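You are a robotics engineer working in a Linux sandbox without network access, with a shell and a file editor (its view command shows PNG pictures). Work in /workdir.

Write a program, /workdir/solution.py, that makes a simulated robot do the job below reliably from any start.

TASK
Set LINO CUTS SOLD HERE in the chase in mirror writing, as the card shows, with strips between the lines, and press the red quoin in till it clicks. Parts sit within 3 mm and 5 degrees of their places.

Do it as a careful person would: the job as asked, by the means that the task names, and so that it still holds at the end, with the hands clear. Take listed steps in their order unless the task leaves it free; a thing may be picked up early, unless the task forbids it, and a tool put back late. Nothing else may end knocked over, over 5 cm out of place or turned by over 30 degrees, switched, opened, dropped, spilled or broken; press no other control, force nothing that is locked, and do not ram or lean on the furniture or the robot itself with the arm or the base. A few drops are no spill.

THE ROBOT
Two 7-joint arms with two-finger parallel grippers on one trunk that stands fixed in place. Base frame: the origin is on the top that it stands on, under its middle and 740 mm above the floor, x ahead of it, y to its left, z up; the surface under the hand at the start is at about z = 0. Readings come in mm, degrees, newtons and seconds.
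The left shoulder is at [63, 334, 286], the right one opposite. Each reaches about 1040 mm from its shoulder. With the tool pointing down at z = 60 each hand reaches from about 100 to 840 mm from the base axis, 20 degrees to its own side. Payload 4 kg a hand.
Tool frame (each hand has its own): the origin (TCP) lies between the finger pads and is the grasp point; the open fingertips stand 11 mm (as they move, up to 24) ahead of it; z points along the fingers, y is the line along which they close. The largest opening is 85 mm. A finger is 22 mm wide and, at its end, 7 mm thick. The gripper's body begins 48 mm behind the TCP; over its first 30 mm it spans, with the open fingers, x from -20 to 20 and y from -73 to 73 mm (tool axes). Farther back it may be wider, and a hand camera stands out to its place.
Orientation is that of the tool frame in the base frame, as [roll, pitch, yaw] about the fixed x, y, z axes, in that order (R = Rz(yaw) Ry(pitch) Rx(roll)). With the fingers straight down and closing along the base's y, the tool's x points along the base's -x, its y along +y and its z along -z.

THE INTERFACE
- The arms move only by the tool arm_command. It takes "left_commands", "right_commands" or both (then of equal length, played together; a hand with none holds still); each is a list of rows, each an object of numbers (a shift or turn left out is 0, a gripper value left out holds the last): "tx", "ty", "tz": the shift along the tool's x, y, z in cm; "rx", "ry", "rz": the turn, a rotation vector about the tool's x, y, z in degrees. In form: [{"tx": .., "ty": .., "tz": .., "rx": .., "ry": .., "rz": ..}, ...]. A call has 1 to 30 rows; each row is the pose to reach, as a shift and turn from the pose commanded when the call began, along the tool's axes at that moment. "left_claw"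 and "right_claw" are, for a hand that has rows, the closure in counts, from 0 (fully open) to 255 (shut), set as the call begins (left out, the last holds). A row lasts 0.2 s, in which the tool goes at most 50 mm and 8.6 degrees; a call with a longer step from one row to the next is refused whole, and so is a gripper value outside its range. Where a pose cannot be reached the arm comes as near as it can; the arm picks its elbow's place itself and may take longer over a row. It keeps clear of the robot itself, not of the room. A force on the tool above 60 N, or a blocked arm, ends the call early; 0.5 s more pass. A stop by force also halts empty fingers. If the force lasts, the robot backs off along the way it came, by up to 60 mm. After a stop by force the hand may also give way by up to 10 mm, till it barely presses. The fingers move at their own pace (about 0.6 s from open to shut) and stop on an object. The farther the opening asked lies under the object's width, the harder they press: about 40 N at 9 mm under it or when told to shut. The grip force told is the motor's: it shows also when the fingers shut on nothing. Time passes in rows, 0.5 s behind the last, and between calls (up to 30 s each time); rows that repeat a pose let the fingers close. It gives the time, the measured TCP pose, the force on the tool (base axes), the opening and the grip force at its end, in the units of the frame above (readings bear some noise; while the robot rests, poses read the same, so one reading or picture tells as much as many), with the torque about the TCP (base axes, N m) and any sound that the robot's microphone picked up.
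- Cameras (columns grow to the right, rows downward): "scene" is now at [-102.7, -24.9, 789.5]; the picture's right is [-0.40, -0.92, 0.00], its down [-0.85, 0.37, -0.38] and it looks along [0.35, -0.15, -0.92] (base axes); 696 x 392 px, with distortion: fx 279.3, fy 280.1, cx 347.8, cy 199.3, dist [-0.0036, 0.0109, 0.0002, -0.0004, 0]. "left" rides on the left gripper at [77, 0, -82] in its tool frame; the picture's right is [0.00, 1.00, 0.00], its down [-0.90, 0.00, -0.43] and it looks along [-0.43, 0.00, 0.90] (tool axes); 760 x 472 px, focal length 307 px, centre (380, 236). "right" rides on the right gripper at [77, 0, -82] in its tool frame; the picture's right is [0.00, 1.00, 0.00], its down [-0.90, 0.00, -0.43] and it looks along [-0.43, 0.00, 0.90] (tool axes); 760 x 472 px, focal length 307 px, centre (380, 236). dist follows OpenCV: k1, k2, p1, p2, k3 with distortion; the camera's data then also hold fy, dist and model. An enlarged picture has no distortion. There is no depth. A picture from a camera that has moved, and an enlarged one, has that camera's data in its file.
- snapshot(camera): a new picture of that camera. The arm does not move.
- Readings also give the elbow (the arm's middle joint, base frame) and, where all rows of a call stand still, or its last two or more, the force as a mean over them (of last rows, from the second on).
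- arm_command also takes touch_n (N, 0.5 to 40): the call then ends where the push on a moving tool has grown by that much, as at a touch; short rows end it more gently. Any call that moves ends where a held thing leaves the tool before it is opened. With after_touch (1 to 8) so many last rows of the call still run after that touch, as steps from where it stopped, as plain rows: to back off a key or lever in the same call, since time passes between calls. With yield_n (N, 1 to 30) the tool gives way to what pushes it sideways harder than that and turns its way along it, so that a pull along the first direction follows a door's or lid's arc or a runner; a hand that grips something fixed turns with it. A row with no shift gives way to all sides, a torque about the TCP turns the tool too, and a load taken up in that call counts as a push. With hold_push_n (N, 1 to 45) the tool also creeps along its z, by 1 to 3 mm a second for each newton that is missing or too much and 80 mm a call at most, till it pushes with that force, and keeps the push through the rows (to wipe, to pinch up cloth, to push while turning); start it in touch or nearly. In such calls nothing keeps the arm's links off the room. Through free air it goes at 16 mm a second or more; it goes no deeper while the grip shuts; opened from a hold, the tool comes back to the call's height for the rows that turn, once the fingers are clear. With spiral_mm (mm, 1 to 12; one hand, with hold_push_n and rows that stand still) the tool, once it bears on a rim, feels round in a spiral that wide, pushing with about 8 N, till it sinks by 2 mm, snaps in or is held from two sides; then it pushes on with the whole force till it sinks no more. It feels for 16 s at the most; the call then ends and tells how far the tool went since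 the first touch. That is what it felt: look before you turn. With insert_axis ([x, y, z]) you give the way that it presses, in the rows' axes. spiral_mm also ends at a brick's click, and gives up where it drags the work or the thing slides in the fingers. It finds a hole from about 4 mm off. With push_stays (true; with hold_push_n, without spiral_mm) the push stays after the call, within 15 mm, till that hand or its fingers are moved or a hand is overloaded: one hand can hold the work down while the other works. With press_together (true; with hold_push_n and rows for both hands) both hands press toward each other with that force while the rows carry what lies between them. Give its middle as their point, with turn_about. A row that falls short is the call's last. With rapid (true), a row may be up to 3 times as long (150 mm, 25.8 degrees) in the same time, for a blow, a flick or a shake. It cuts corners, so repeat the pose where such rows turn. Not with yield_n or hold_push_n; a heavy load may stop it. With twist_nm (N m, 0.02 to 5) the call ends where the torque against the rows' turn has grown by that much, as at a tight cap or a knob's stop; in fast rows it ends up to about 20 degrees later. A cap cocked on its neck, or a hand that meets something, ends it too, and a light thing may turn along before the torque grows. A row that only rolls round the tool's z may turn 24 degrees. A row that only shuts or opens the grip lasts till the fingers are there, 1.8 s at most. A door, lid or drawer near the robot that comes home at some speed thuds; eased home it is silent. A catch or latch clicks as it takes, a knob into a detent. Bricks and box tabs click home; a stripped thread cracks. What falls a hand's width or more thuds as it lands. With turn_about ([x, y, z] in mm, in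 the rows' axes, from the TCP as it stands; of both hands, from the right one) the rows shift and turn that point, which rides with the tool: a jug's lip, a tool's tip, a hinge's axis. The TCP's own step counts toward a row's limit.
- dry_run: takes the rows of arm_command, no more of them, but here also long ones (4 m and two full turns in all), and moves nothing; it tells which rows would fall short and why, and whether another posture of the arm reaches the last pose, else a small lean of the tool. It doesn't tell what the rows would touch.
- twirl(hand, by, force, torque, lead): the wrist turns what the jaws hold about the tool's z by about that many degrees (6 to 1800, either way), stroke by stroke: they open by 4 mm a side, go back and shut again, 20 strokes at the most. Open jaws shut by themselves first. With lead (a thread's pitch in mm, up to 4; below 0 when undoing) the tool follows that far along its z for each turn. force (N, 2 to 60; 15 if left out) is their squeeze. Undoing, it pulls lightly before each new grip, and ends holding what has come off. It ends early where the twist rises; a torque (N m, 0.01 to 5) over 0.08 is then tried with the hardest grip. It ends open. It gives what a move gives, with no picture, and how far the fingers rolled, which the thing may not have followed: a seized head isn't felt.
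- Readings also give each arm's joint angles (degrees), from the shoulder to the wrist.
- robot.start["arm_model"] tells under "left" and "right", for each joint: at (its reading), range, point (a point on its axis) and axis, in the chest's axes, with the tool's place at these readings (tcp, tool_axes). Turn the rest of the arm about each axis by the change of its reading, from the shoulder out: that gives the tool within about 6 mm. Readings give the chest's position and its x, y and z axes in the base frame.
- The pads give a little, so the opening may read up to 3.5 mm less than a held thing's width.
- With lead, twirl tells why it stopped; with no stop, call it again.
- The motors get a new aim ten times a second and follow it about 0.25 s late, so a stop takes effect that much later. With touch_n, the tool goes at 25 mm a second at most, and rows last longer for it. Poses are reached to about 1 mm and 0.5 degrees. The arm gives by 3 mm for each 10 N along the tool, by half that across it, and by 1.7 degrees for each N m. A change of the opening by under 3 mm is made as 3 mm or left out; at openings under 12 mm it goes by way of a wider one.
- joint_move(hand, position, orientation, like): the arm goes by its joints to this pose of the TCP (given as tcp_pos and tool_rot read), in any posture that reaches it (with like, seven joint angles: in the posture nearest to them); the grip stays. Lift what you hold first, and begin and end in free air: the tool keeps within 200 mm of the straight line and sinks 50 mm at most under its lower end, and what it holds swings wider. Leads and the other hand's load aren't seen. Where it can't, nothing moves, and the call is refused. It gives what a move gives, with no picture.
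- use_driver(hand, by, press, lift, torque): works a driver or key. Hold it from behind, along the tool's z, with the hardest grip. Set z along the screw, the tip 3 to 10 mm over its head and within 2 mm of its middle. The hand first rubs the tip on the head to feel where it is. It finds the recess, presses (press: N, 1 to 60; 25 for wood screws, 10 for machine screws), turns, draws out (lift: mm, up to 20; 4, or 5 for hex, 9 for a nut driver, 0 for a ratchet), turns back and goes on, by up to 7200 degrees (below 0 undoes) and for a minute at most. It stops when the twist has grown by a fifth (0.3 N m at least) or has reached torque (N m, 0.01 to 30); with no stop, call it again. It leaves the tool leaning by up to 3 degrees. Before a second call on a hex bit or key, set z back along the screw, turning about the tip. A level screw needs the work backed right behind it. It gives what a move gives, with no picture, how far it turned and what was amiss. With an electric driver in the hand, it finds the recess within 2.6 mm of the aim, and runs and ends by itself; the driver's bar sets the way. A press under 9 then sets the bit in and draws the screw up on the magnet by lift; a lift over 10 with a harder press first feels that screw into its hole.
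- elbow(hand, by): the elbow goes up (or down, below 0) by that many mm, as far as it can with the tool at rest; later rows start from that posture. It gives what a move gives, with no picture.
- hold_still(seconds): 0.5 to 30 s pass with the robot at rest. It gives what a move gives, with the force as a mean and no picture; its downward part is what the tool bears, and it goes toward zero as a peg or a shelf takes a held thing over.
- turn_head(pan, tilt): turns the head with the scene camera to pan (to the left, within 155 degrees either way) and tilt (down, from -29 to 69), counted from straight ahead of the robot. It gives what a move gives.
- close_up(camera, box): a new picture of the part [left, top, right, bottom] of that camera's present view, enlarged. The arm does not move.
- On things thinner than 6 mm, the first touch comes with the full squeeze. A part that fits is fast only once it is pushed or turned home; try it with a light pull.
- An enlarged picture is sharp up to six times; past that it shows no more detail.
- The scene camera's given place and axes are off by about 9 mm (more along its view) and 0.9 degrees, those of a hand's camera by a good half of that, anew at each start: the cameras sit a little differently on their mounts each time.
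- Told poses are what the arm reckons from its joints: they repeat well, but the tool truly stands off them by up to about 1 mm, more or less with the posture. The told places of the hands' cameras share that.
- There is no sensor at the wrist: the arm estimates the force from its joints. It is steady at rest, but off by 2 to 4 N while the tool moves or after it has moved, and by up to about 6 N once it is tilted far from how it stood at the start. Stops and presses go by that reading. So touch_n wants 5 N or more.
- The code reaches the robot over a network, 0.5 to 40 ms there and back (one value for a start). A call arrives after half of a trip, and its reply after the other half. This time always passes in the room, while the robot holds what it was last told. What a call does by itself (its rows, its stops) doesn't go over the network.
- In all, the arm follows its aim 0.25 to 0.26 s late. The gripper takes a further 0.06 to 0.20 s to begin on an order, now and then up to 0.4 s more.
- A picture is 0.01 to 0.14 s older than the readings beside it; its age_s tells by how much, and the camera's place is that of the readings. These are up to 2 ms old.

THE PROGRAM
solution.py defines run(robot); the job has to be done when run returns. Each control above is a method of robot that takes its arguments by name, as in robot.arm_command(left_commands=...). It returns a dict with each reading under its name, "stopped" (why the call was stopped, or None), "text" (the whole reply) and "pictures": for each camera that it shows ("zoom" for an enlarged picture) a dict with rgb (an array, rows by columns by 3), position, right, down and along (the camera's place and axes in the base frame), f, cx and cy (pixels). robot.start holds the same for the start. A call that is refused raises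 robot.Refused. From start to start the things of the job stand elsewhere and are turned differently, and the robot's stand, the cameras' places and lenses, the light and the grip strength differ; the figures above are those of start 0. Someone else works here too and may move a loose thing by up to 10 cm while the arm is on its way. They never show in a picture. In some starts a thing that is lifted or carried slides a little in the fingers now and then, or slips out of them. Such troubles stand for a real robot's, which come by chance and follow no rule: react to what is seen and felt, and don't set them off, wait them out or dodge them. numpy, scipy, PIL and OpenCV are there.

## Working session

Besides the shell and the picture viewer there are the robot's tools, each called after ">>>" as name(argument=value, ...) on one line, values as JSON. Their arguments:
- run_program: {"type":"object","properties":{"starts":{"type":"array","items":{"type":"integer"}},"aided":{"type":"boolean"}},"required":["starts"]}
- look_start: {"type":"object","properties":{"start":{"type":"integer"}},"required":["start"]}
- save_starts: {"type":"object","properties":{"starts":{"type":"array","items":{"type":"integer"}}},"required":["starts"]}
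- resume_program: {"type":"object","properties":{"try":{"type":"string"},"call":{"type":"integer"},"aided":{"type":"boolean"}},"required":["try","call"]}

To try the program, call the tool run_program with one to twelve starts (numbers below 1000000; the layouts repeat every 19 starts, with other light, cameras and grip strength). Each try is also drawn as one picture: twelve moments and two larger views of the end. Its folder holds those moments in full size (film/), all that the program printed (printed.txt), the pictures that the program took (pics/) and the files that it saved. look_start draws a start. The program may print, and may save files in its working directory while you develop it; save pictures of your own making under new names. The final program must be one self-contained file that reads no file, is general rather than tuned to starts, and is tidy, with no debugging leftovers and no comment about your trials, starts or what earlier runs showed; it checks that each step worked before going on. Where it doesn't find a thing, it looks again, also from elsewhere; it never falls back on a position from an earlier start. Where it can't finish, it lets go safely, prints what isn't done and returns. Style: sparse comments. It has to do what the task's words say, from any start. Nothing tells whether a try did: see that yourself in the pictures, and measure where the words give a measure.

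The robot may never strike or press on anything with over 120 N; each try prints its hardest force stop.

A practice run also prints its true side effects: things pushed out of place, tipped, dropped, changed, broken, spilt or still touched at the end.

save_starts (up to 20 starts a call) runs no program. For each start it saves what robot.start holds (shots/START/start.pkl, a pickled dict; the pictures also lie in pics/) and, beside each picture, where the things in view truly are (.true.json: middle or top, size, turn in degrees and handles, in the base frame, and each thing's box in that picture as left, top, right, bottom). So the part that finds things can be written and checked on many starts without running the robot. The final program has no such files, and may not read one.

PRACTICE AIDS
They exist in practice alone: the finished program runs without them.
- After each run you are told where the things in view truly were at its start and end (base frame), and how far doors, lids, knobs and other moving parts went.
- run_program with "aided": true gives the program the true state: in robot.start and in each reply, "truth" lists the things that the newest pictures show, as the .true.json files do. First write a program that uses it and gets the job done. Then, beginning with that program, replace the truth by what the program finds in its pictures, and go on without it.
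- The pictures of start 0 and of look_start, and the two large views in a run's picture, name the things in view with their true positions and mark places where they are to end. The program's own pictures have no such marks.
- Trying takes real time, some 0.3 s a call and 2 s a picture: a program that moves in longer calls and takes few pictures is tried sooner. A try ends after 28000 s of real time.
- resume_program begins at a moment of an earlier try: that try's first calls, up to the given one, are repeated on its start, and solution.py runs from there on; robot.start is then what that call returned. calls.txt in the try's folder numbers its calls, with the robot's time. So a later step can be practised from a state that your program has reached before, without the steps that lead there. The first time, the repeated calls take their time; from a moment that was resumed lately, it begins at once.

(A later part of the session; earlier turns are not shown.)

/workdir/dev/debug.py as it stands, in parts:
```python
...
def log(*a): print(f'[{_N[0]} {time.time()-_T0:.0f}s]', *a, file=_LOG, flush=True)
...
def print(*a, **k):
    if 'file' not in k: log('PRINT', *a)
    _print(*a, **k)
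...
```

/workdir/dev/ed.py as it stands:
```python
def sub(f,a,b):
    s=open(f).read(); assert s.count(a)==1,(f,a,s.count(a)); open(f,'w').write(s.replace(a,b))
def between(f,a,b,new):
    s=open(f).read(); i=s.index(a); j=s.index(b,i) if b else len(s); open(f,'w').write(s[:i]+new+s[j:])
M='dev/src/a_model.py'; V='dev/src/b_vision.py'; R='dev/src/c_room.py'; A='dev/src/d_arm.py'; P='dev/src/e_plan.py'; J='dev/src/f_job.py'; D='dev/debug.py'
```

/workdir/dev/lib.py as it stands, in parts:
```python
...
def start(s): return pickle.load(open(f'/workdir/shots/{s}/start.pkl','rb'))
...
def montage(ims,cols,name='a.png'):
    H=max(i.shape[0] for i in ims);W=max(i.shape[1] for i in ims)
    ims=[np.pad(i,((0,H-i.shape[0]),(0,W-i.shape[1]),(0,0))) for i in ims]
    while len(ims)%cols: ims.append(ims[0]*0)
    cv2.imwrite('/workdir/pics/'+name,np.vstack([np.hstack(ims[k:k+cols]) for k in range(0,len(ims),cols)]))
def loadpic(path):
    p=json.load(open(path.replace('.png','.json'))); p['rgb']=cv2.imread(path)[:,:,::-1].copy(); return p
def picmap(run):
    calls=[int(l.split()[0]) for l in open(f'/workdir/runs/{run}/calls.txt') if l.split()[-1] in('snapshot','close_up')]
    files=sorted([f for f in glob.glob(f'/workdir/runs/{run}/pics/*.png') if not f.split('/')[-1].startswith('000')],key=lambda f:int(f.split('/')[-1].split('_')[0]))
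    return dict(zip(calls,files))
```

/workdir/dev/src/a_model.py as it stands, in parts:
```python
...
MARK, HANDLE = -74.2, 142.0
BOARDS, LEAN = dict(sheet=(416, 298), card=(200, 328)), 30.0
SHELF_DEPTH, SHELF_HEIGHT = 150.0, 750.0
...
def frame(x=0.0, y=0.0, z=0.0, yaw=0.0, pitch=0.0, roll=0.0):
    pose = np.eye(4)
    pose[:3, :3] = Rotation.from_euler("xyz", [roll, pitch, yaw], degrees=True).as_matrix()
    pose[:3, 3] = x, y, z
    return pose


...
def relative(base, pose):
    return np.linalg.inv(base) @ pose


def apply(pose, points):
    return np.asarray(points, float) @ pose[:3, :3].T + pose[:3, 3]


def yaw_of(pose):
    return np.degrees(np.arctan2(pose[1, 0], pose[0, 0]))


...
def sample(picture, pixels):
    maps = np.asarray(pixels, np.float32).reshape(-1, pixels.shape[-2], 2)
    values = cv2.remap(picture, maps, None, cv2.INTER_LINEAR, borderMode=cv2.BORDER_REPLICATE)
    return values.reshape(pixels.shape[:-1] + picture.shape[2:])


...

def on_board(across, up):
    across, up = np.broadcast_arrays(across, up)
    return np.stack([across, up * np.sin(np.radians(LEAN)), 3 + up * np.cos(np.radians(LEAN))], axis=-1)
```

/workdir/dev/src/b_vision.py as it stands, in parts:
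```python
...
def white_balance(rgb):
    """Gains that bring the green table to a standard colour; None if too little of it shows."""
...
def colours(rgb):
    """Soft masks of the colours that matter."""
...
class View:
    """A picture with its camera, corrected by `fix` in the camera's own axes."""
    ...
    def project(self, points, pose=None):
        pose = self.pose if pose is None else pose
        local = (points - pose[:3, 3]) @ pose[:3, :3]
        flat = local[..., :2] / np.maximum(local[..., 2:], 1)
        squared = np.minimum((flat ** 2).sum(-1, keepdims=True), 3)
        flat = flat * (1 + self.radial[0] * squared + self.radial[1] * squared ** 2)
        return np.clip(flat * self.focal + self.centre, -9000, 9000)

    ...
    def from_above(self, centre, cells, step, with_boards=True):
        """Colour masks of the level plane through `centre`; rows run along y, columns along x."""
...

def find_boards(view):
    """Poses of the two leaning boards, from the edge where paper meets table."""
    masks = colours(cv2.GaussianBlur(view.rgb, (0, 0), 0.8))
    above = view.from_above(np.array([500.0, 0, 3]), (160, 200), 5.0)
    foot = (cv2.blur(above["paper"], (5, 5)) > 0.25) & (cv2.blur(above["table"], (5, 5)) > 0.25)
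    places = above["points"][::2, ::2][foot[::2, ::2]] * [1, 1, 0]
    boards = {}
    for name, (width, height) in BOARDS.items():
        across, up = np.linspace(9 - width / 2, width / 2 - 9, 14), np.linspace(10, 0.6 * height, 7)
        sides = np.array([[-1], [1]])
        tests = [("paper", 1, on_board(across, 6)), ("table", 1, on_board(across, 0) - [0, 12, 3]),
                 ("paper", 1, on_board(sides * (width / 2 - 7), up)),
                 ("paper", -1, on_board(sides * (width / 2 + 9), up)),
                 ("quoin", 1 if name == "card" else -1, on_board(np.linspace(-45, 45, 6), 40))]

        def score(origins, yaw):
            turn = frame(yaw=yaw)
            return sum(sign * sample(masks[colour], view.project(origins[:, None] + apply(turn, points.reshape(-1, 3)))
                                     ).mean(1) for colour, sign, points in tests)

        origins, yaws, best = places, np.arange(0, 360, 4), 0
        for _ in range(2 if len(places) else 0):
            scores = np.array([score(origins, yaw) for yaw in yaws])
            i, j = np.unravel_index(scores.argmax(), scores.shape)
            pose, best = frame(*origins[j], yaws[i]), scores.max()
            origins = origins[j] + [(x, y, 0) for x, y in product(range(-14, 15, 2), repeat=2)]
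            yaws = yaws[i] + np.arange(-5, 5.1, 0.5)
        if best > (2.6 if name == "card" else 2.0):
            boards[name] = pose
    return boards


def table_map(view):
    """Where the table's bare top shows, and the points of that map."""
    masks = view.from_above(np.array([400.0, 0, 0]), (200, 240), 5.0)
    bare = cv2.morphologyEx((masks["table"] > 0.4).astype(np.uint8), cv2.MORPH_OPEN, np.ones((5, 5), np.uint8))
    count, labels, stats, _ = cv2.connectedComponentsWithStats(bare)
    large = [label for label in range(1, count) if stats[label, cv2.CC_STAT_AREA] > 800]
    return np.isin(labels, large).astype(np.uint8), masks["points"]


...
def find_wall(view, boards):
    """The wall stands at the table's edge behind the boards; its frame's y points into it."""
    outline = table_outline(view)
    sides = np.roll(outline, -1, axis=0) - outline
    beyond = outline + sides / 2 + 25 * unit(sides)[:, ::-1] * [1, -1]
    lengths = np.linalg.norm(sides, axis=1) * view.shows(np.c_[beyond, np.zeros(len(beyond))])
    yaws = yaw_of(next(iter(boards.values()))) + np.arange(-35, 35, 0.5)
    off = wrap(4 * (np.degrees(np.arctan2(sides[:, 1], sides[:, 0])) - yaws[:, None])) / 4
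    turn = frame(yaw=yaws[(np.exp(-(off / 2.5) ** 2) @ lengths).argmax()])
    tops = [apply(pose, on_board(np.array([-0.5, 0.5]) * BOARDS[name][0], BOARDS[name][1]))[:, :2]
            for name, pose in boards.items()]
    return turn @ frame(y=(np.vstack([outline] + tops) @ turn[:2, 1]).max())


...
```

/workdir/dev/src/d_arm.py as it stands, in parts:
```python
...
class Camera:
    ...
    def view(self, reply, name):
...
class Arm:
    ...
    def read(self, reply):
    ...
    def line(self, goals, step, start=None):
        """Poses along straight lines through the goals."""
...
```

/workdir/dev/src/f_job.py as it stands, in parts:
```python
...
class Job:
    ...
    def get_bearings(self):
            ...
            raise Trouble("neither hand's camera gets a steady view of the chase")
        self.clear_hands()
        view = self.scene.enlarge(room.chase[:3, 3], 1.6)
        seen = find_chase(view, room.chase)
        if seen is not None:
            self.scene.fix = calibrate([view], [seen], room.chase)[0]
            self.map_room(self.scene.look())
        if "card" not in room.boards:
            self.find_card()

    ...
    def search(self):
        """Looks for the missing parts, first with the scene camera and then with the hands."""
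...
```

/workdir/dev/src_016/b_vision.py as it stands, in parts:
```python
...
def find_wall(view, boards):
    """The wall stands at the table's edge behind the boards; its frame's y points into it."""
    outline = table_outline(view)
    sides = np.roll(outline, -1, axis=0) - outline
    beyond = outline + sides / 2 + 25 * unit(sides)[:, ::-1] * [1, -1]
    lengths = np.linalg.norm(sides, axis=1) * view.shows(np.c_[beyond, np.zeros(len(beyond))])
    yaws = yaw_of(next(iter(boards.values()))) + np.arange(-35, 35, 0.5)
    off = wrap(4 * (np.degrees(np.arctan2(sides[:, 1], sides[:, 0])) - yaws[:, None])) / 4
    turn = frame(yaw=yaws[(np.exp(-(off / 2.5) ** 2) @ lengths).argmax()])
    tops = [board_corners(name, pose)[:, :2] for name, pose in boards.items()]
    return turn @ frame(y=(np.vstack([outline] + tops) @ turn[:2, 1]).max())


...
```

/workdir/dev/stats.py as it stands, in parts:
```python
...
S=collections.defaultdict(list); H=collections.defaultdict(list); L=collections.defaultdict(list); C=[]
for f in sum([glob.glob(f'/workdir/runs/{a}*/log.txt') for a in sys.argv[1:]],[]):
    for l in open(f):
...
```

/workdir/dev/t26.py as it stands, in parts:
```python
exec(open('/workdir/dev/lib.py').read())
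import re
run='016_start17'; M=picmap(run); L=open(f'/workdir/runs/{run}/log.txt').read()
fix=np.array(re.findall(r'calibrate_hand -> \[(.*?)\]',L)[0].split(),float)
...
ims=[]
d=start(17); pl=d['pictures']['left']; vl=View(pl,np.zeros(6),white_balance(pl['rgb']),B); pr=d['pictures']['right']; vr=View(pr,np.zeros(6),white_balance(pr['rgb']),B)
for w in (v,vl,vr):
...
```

View /workdir/pics/a.png

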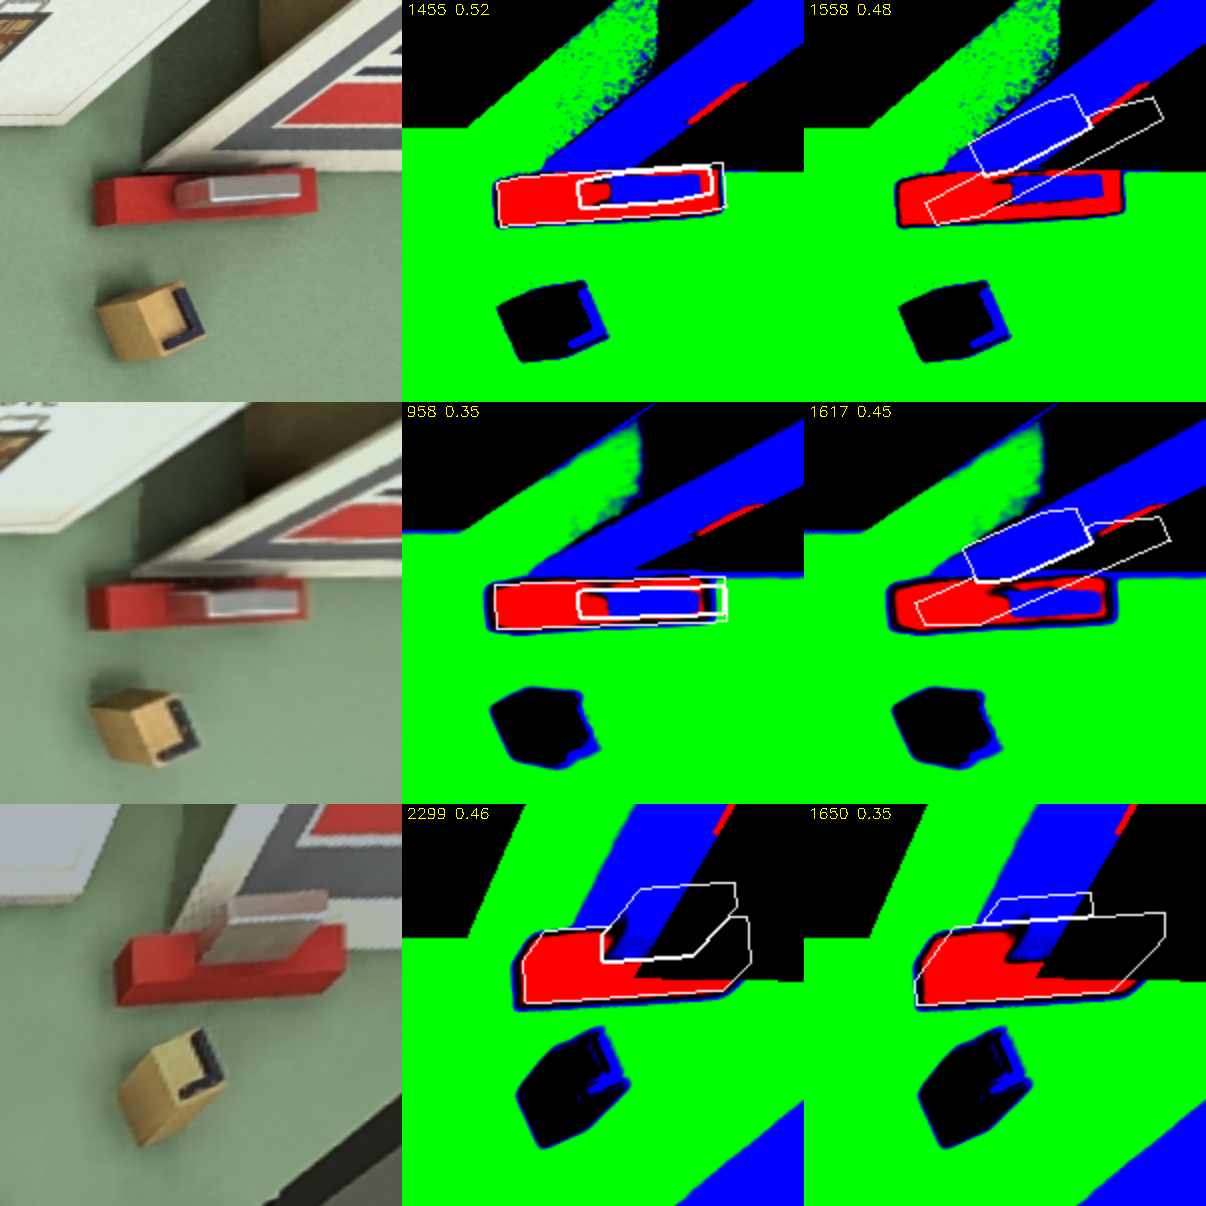

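```bash
cd /workdir; cat > dev/t27.py <<'E'
exec(open('/workdir/dev/lib.py').read())
import re
ims=[]
for run in sorted(sum([glob.glob(f'/workdir/runs/{a}*') for a in sys.argv[1:]],[])):
    M=picmap(run.split('/')[-1]); L=open(run+'/log.txt').read()
    m=re.search(r"\[(\d+) \d+s\] get_bearings -> scene \[(.*?)\] boards (.*) wall \[(.*?)\]",L)
    B={k:frame(*v) for k,v in eval(m[3].replace('array','')).items()}
    c=min(k for k,f in M.items() if k>int(m[1]) and 'scene' in f); p=loadpic(M[c]); v=View(p,np.array(m[2].split(),float),white_balance(p['rgb']))
    im=cv2.resize(p['rgb'][:,:,::-1],None,fx=2,fy=2,interpolation=cv2.INTER_CUBIC); N=find_boards(v)
    for BB,col in ((B,(255,0,0)),(N,(0,0,255))):
      for n,b in BB.items():
        w,h=BOARDS[n]; cv2.polylines(im,[((v.project(apply(b,on_board(np.array([-1,1,1,-1])*w/2,np.array([0,0,h,h]))))+.5)*2).round().astype(int)],True,col,1)
    u,w=(v.project(apply(B['sheet'],(120,30,60)))*2).astype(int); im=np.pad(im,((300,300),(300,300),(0,0)))[w+100:w+480,u:u+600].copy()
    cv2.putText(im,run.split('/')[-1],(4,14),0,0.5,(0,255,255),1); ims.append(im); print(run[-8:],{k:(b[:2,3].round(),round(yaw_of(b))) for k,b in B.items()}, relative(B['sheet'],B['card'])[:2,3].round() if 'card' in B else '', 'find_card' in L)
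montage(ims,3)
E
python3 dev/t27.py 016
```

```text
6_start0 {'sheet': (array([492., -18.]), -80), 'card': (array([ 490., -438.]), -88)} [413. -75.] False
6_start1 {'sheet': (array([506., 210.]), -95), 'card': (array([ 494., -240.]), -88)} [449.  27.] False
_start13 {'sheet': (array([508.,   8.]), -37), 'card': (array([ 800., -314.]), -47)} [427. -81.] False
_start17 {'sheet': (array([488., 216.]), 0), 'card': (array([886., 194.]), -1)} [398. -22.] False
6_start2 {'sheet': (array([454., 214.]), 0), 'card': (array([846., 194.]), -2)} [392. -17.] False
6_start3 {'sheet': (array([ 490., -480.]), -90), 'card': (array([ 494., -586.]), -92)} [106.   3.] False
6_start7 {'sheet': (array([530.,  42.]), -88), 'card': (array([ 498., -240.]), -92)} [281. -39.] False
6_start9 {'sheet': (array([558., 198.]), 0), 'card': (array([836., 192.]), -3)} [278.  -4.] False
```

View /workdir/pics/a.png

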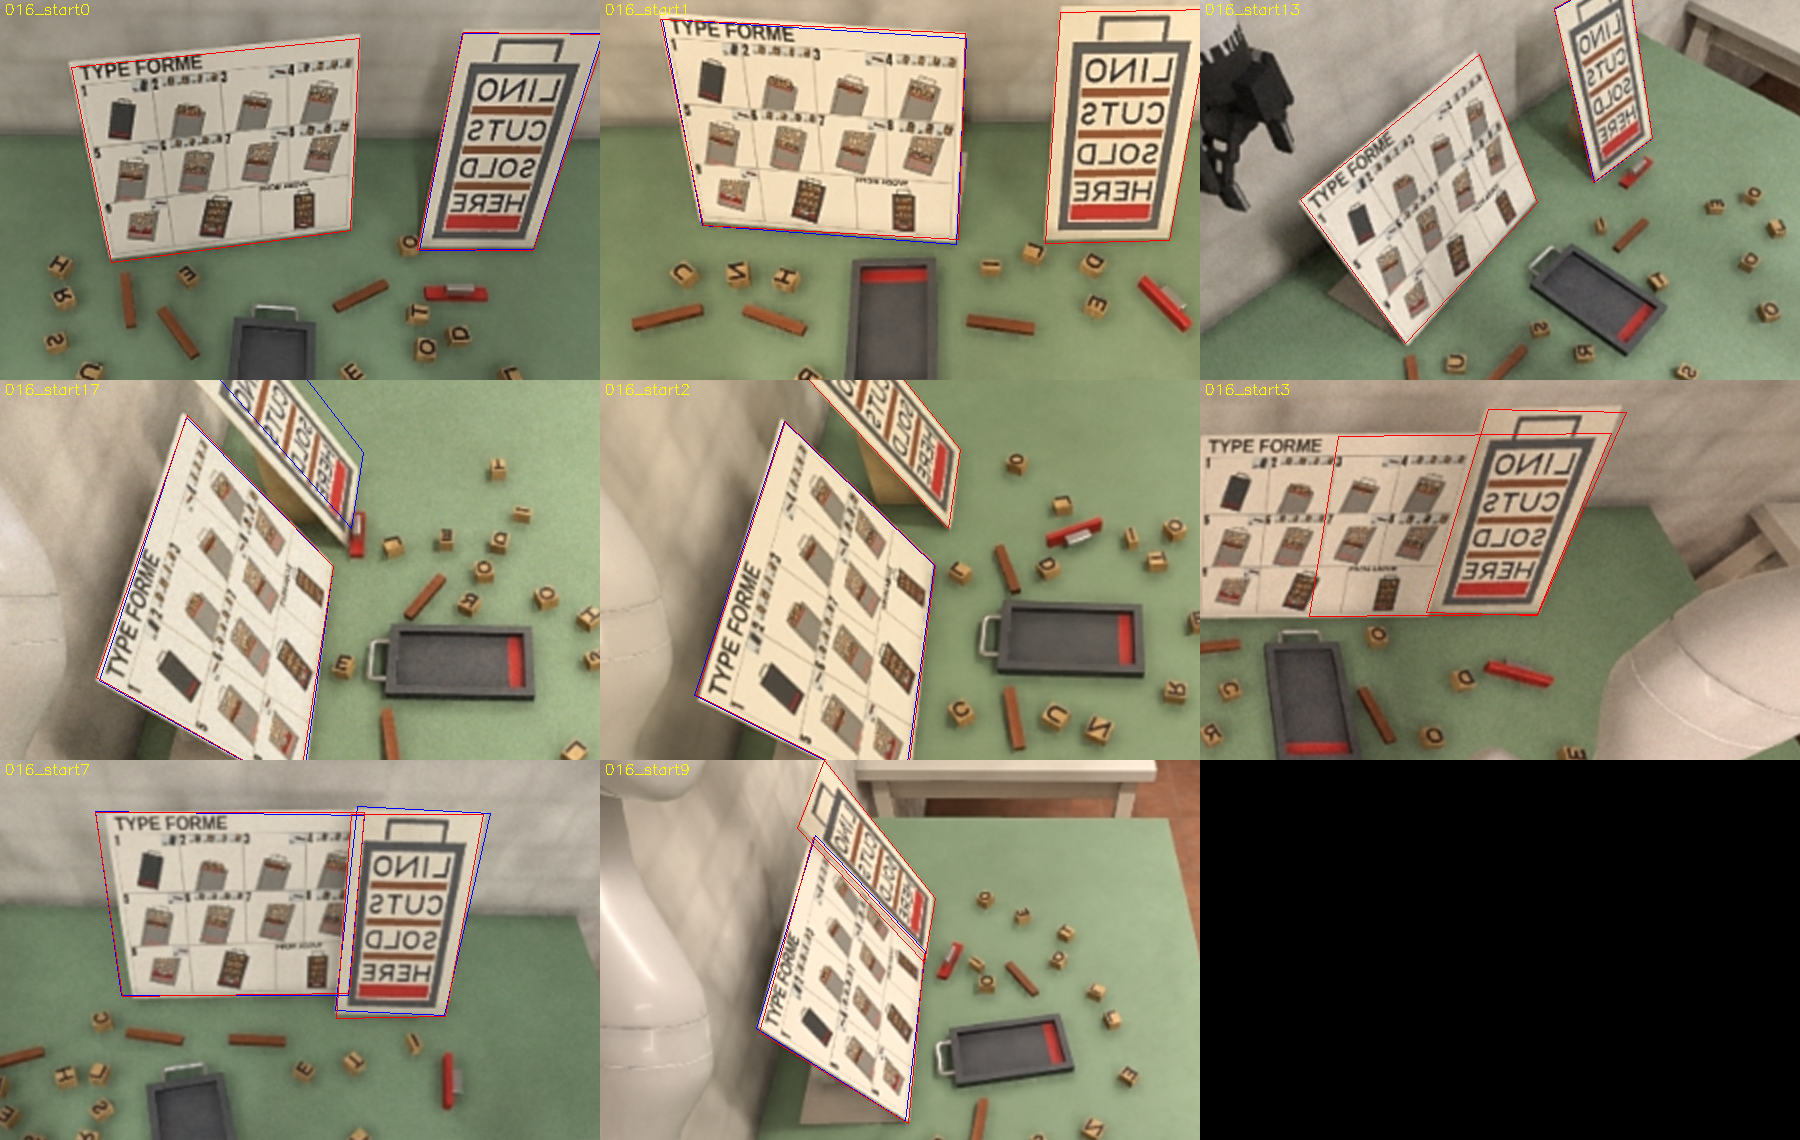

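```bash
cd /workdir; cat > dev/t28.py <<'E'
exec(open('/workdir/dev/lib.py').read())
import re
ims=[]
for run,name in (('016_start1','card'),('016_start0','card'),('016_start13','card'),('016_start1','sheet')):
    M=picmap(run); L=open(f'/workdir/runs/{run}/log.txt').read()
    m=re.search(r"\[(\d+) \d+s\] get_bearings -> scene \[(.*?)\] boards (.*) wall \[(.*?)\]",L)
    B={k:frame(*v) for k,v in eval(m[3].replace('array','')).items()}; fix=np.array(m[2].split(),float)
    w=BOARDS[name][0]/2+30; x,y=np.meshgrid(np.arange(-w,w,.5),np.arange(350,-20,-.5)); P=apply(B[name],on_board(x,y)); im=None
    for c in sorted(k for k,f in M.items() if int(m[1])<k<int(m[1])+12 and ('scene' in f or 'zoom' in f)):
        p=loadpic(M[c]); 
        if 'scene' in M[c]: g=white_balance(p['rgb'])
        v=View(p,fix,g); px=v.project(P); a=sample(v.rgb,px); ok=sample(v.clear,px)>.99
        im=a if im is None else np.where(ok[...,None],a,im)
    c=colours(im); mk=(np.dstack([c['paper'],c['strip']+c['wood']*.5,c['quoin']])*255).clip(0,255).astype(np.uint8)
    im=im.clip(0,255).astype(np.uint8)[:,:,::-1].copy()
    for t in range(0,350,50): cv2.line(im,(0,2*(350-t)),(20,2*(350-t)),(255,0,0),1); cv2.putText(im,str(t),(0,2*(350-t)-2),0,.4,(255,0,0),1)
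    for t in range(-100,101,50): cv2.line(im,(int(2*(w+t)),720),(int(2*(w+t)),740),(255,0,0),1)
    ims+=[im]+([mk] if run=='016_start0' else [])
    if name=='sheet': cv2.imwrite('/workdir/pics/b.png',np.hstack([im,mk])); ims.pop()
montage(ims,4)
E
python3 dev/t28.py
```

```text
(no output)
```

View /workdir/pics/a.png

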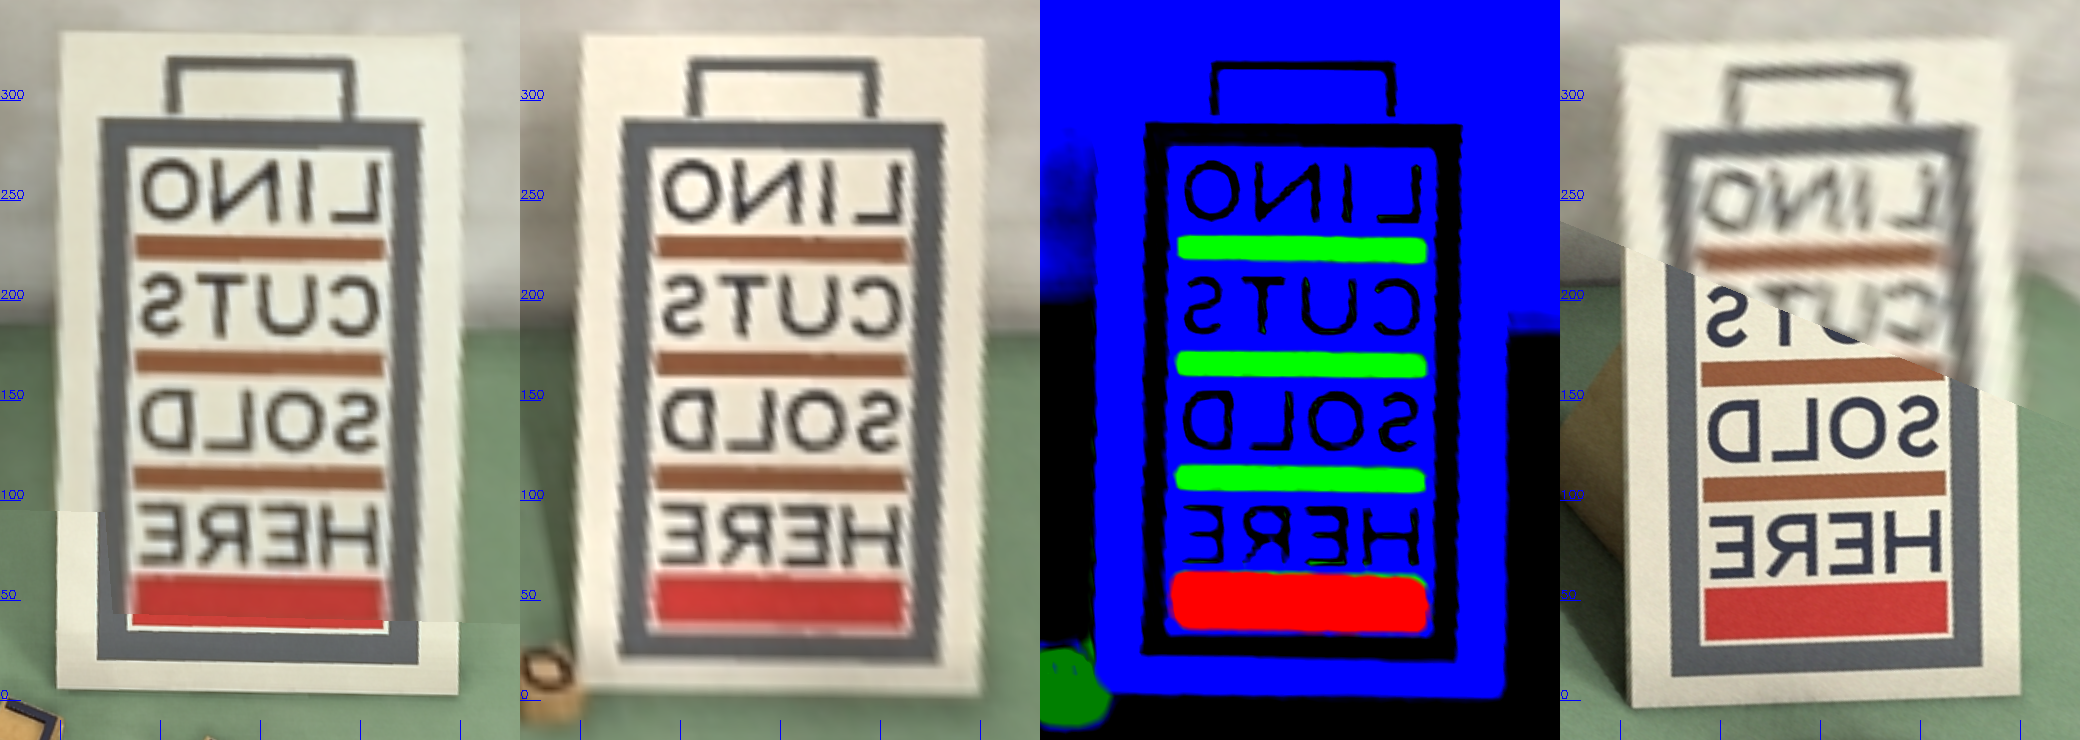

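```bash
cd /workdir; python3 - <<'E'
exec(open('dev/ed.py').read())
sub(M,'BOARDS, LEAN = dict(sheet=(416, 298), card=(200, 328)), 30.0','BOARDS, LEAN = dict(card=(200, 328), sheet=(416, 298)), 30.0')
between(M,'def on_board(',None,'''def on_board(across, up):
    """The points of a grid on a leaning board, in the frame of the middle of its foot."""
    across, up = np.reshape(np.meshgrid(across, up), (2, -1))
    return np.c_[across, up * np.sin(np.radians(LEAN)), 3 + up * np.cos(np.radians(LEAN))]


def board_corners(name, pose):
    width, height = BOARDS[name]
    return apply(pose, on_board((-width / 2, width / 2), (0, height)))


def board_marks(name):
    """What a board should show: a colour, 1 for its presence or -1 for its absence, and where."""
    half, sides = BOARDS[name][0] / 2, np.array([[-1], [1]])
    across, up, bar = np.linspace(9 - half, half - 9, 12), np.linspace(10, 170, 6), np.linspace(-58, 58, 6)
    marks = [("paper", 1, on_board(across, (3, 8))), ("table", 1, on_board(across, (-4, -10)) * (1, 2, 0)),
             ("paper", 1, on_board(sides * (half - 3, half - 8), up)),
             ("paper", -1, on_board(sides * (half + 3, half + 9), up))]
    if name == "sheet":
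        return marks + [("paper", 1, on_board(across, up[1::2]))]
    return marks + [("quoin", 1, on_board(bar, (37, 53))), ("strip", 1, on_board(bar, (108, 165, 223))),
                    ("paper", -1, on_board(sides * 72, up + 10))]
''')
between(V,'def find_boards(','def table_map','''def find_boards(view):
    """Poses of the two leaning boards, sought where paper meets table; the known ones stand for those not seen."""
    masks = colours(cv2.GaussianBlur(view.rgb, (0, 0), 0.8))
    evidence = {colour: np.float32(2 * mask - 1) * view.clear for colour, mask in masks.items()}
    above = view.from_above(np.array([500.0, 0, 3]), (160, 200), 5.0)
    foot = (cv2.blur(above["paper"], (9, 9)) > 0.15) & (cv2.blur(above["table"], (9, 9)) > 0.15)
    places = above["points"][::2, ::2][foot[::2, ::2]] * [1, 1, 0]
    boards = dict(view.boards)
    for name in BOARDS if len(places) else ():
        def score(origins, yaw):
            turn = frame(yaw=yaw)
            return np.mean([sign * sample(evidence[colour], view.project(origins[:, None] + apply(turn, points))).mean(1)
                            for colour, sign, points in board_marks(name)], axis=0)

        origins, yaws = places, np.arange(0, 360, 4)
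        for _ in range(2):
            scores = np.array([score(origins, yaw) for yaw in yaws])
            i, j = np.unravel_index(scores.argmax(), scores.shape)
            pose = frame(*origins[j], yaws[i])
            origins = origins[j] + [(x, y, 0) for x, y in product(range(-14, 15, 2), repeat=2)]
            yaws = yaws[i] + np.arange(-5, 5.1, 0.5)
        SCORES[name] = scores.max()
        if scores.max() > 0.5:
            boards[name] = pose
        for layer in evidence.values() if name in boards else ():
            cv2.fillConvexPoly(layer, cv2.convexHull(view.project(board_corners(name, boards[name])).astype(np.int32)), 0)
    return boards


''')
sub(V,'''    tops = [apply(pose, on_board(np.array([-0.5, 0.5]) * BOARDS[name][0], BOARDS[name][1]))[:, :2]
            for name, pose in boards.items()]
''','''    tops = [board_corners(name, pose)[:, :2] for name, pose in boards.items()]
''')
E
cat > dev/t27.py <<'E'
exec(open('/workdir/dev/lib.py').read())
import re
ims=[]; SCORES={}
def show(p,fix,label):
    v=View(p,fix,white_balance(p['rgb'])); t=time.time(); N=find_boards(v); t=time.time()-t
    im=cv2.resize(p['rgb'][:,:,::-1],None,fx=1.5,fy=1.5,interpolation=cv2.INTER_CUBIC)
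    for n,b in N.items(): cv2.polylines(im,[((v.project(board_corners(n,b)[[0,1,3,2]])+.5)*1.5).round().astype(int)],True,(0,0,255) if n=='card' else (255,0,0),1)
    u,w=(v.project(apply(N['sheet'],(120,30,60)))*1.5).astype(int) if 'sheet' in N else (500,200); im=np.pad(im,((300,300),(300,300),(0,0)))[w+160:w+420,u+70:u+520].copy()
    cv2.putText(im,label+' '+' '.join(f'{s:.2f}' for s in SCORES.values()),(4,14),0,0.5,(0,255,255),1); ims.append(im); print(label,{k:(b[:2,3].round(),round(yaw_of(b))) for k,b in N.items()},{k:round(float(s),2) for k,s in SCORES.items()},f'{t:.1f}s')
if sys.argv[1]=='starts':
    for s in range(19): show(start(s)['pictures']['scene'],np.zeros(6),str(s))
for run in sorted(sum([glob.glob(f'/workdir/runs/{a}*') for a in sys.argv[1:]],[])):
    M=picmap(run.split('/')[-1]); L=open(run+'/log.txt').read()
    m=re.search(r"\[(\d+) \d+s\] get_bearings -> scene \[(.*?)\] boards (.*) wall \[(.*?)\]",L)
    show(loadpic(M[min(M)]),np.zeros(6),run[-7:]+' first')
    c=min(k for k,f in M.items() if k>int(m[1]) and 'scene' in f); show(loadpic(M[c]),np.array(m[2].split(),float),run[-7:])
montage(ims,4)
E
python3 dev/t27.py 016
```

```text
_start0 first {'card': (array([ 508., -428.]), -93), 'sheet': (array([512.,   8.]), -81)} {'card': 0.91, 'sheet': 0.72} 2.5s
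_start0 {'card': (array([ 494., -438.]), -90), 'sheet': (array([492., -14.]), -80)} {'card': 0.91, 'sheet': 0.78} 2.5s
_start1 first {'card': (array([ 504., -234.]), -89), 'sheet': (array([518., 222.]), -96)} {'card': 0.92, 'sheet': 0.69} 2.3s
_start1 {'card': (array([ 498., -238.]), -89), 'sheet': (array([508., 208.]), -94)} {'card': 0.92, 'sheet': 0.74} 2.5s
start13 first {'card': (array([ 794., -304.]), -46), 'sheet': (array([500.,  18.]), -36)} {'card': 0.64, 'sheet': 0.76} 1.6s
start13 {'card': (array([ 798., -316.]), -46), 'sheet': (array([504.,   8.]), -37)} {'card': 0.6, 'sheet': 0.79} 1.6s
start17 first {'sheet': (array([500., 214.]), 0)} {'card': 0.14, 'sheet': 0.66} 1.2s
start17 {'sheet': (array([484., 214.]), 0)} {'card': 0.25, 'sheet': 0.77} 1.3s
_start2 first {'sheet': (array([454., 214.]), 0)} {'card': 0.19, 'sheet': 0.64} 1.4s
_start2 {'card': (array([842., 190.]), -1), 'sheet': (array([454., 210.]), 0)} {'card': 0.53, 'sheet': 0.71} 1.6s
_start3 first {'card': (array([ 478., -590.]), -89), 'sheet': (array([ 466., -272.]), -89)} {'card': 0.72, 'sheet': 0.75} 1.9s
_start3 {'card': (array([ 494., -592.]), -89), 'sheet': (array([ 482., -268.]), -90)} {'card': 0.78, 'sheet': 0.71} 2.0s
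_start7 first {'card': (array([ 492., -210.]), -92), 'sheet': (array([534.,  50.]), -88)} {'card': 0.78, 'sheet': 0.63} 2.3s
_start7 {'card': (array([ 492., -240.]), -90), 'sheet': (array([528.,  24.]), -87)} {'card': 0.8, 'sheet': 0.65} 2.4s
_start9 first {'sheet': (array([550., 184.]), 1)} {'card': 0.34, 'sheet': 0.57} 1.6s
_start9 {'sheet': (array([552., 196.]), 1)} {'card': 0.33, 'sheet': 0.66} 1.7s
```

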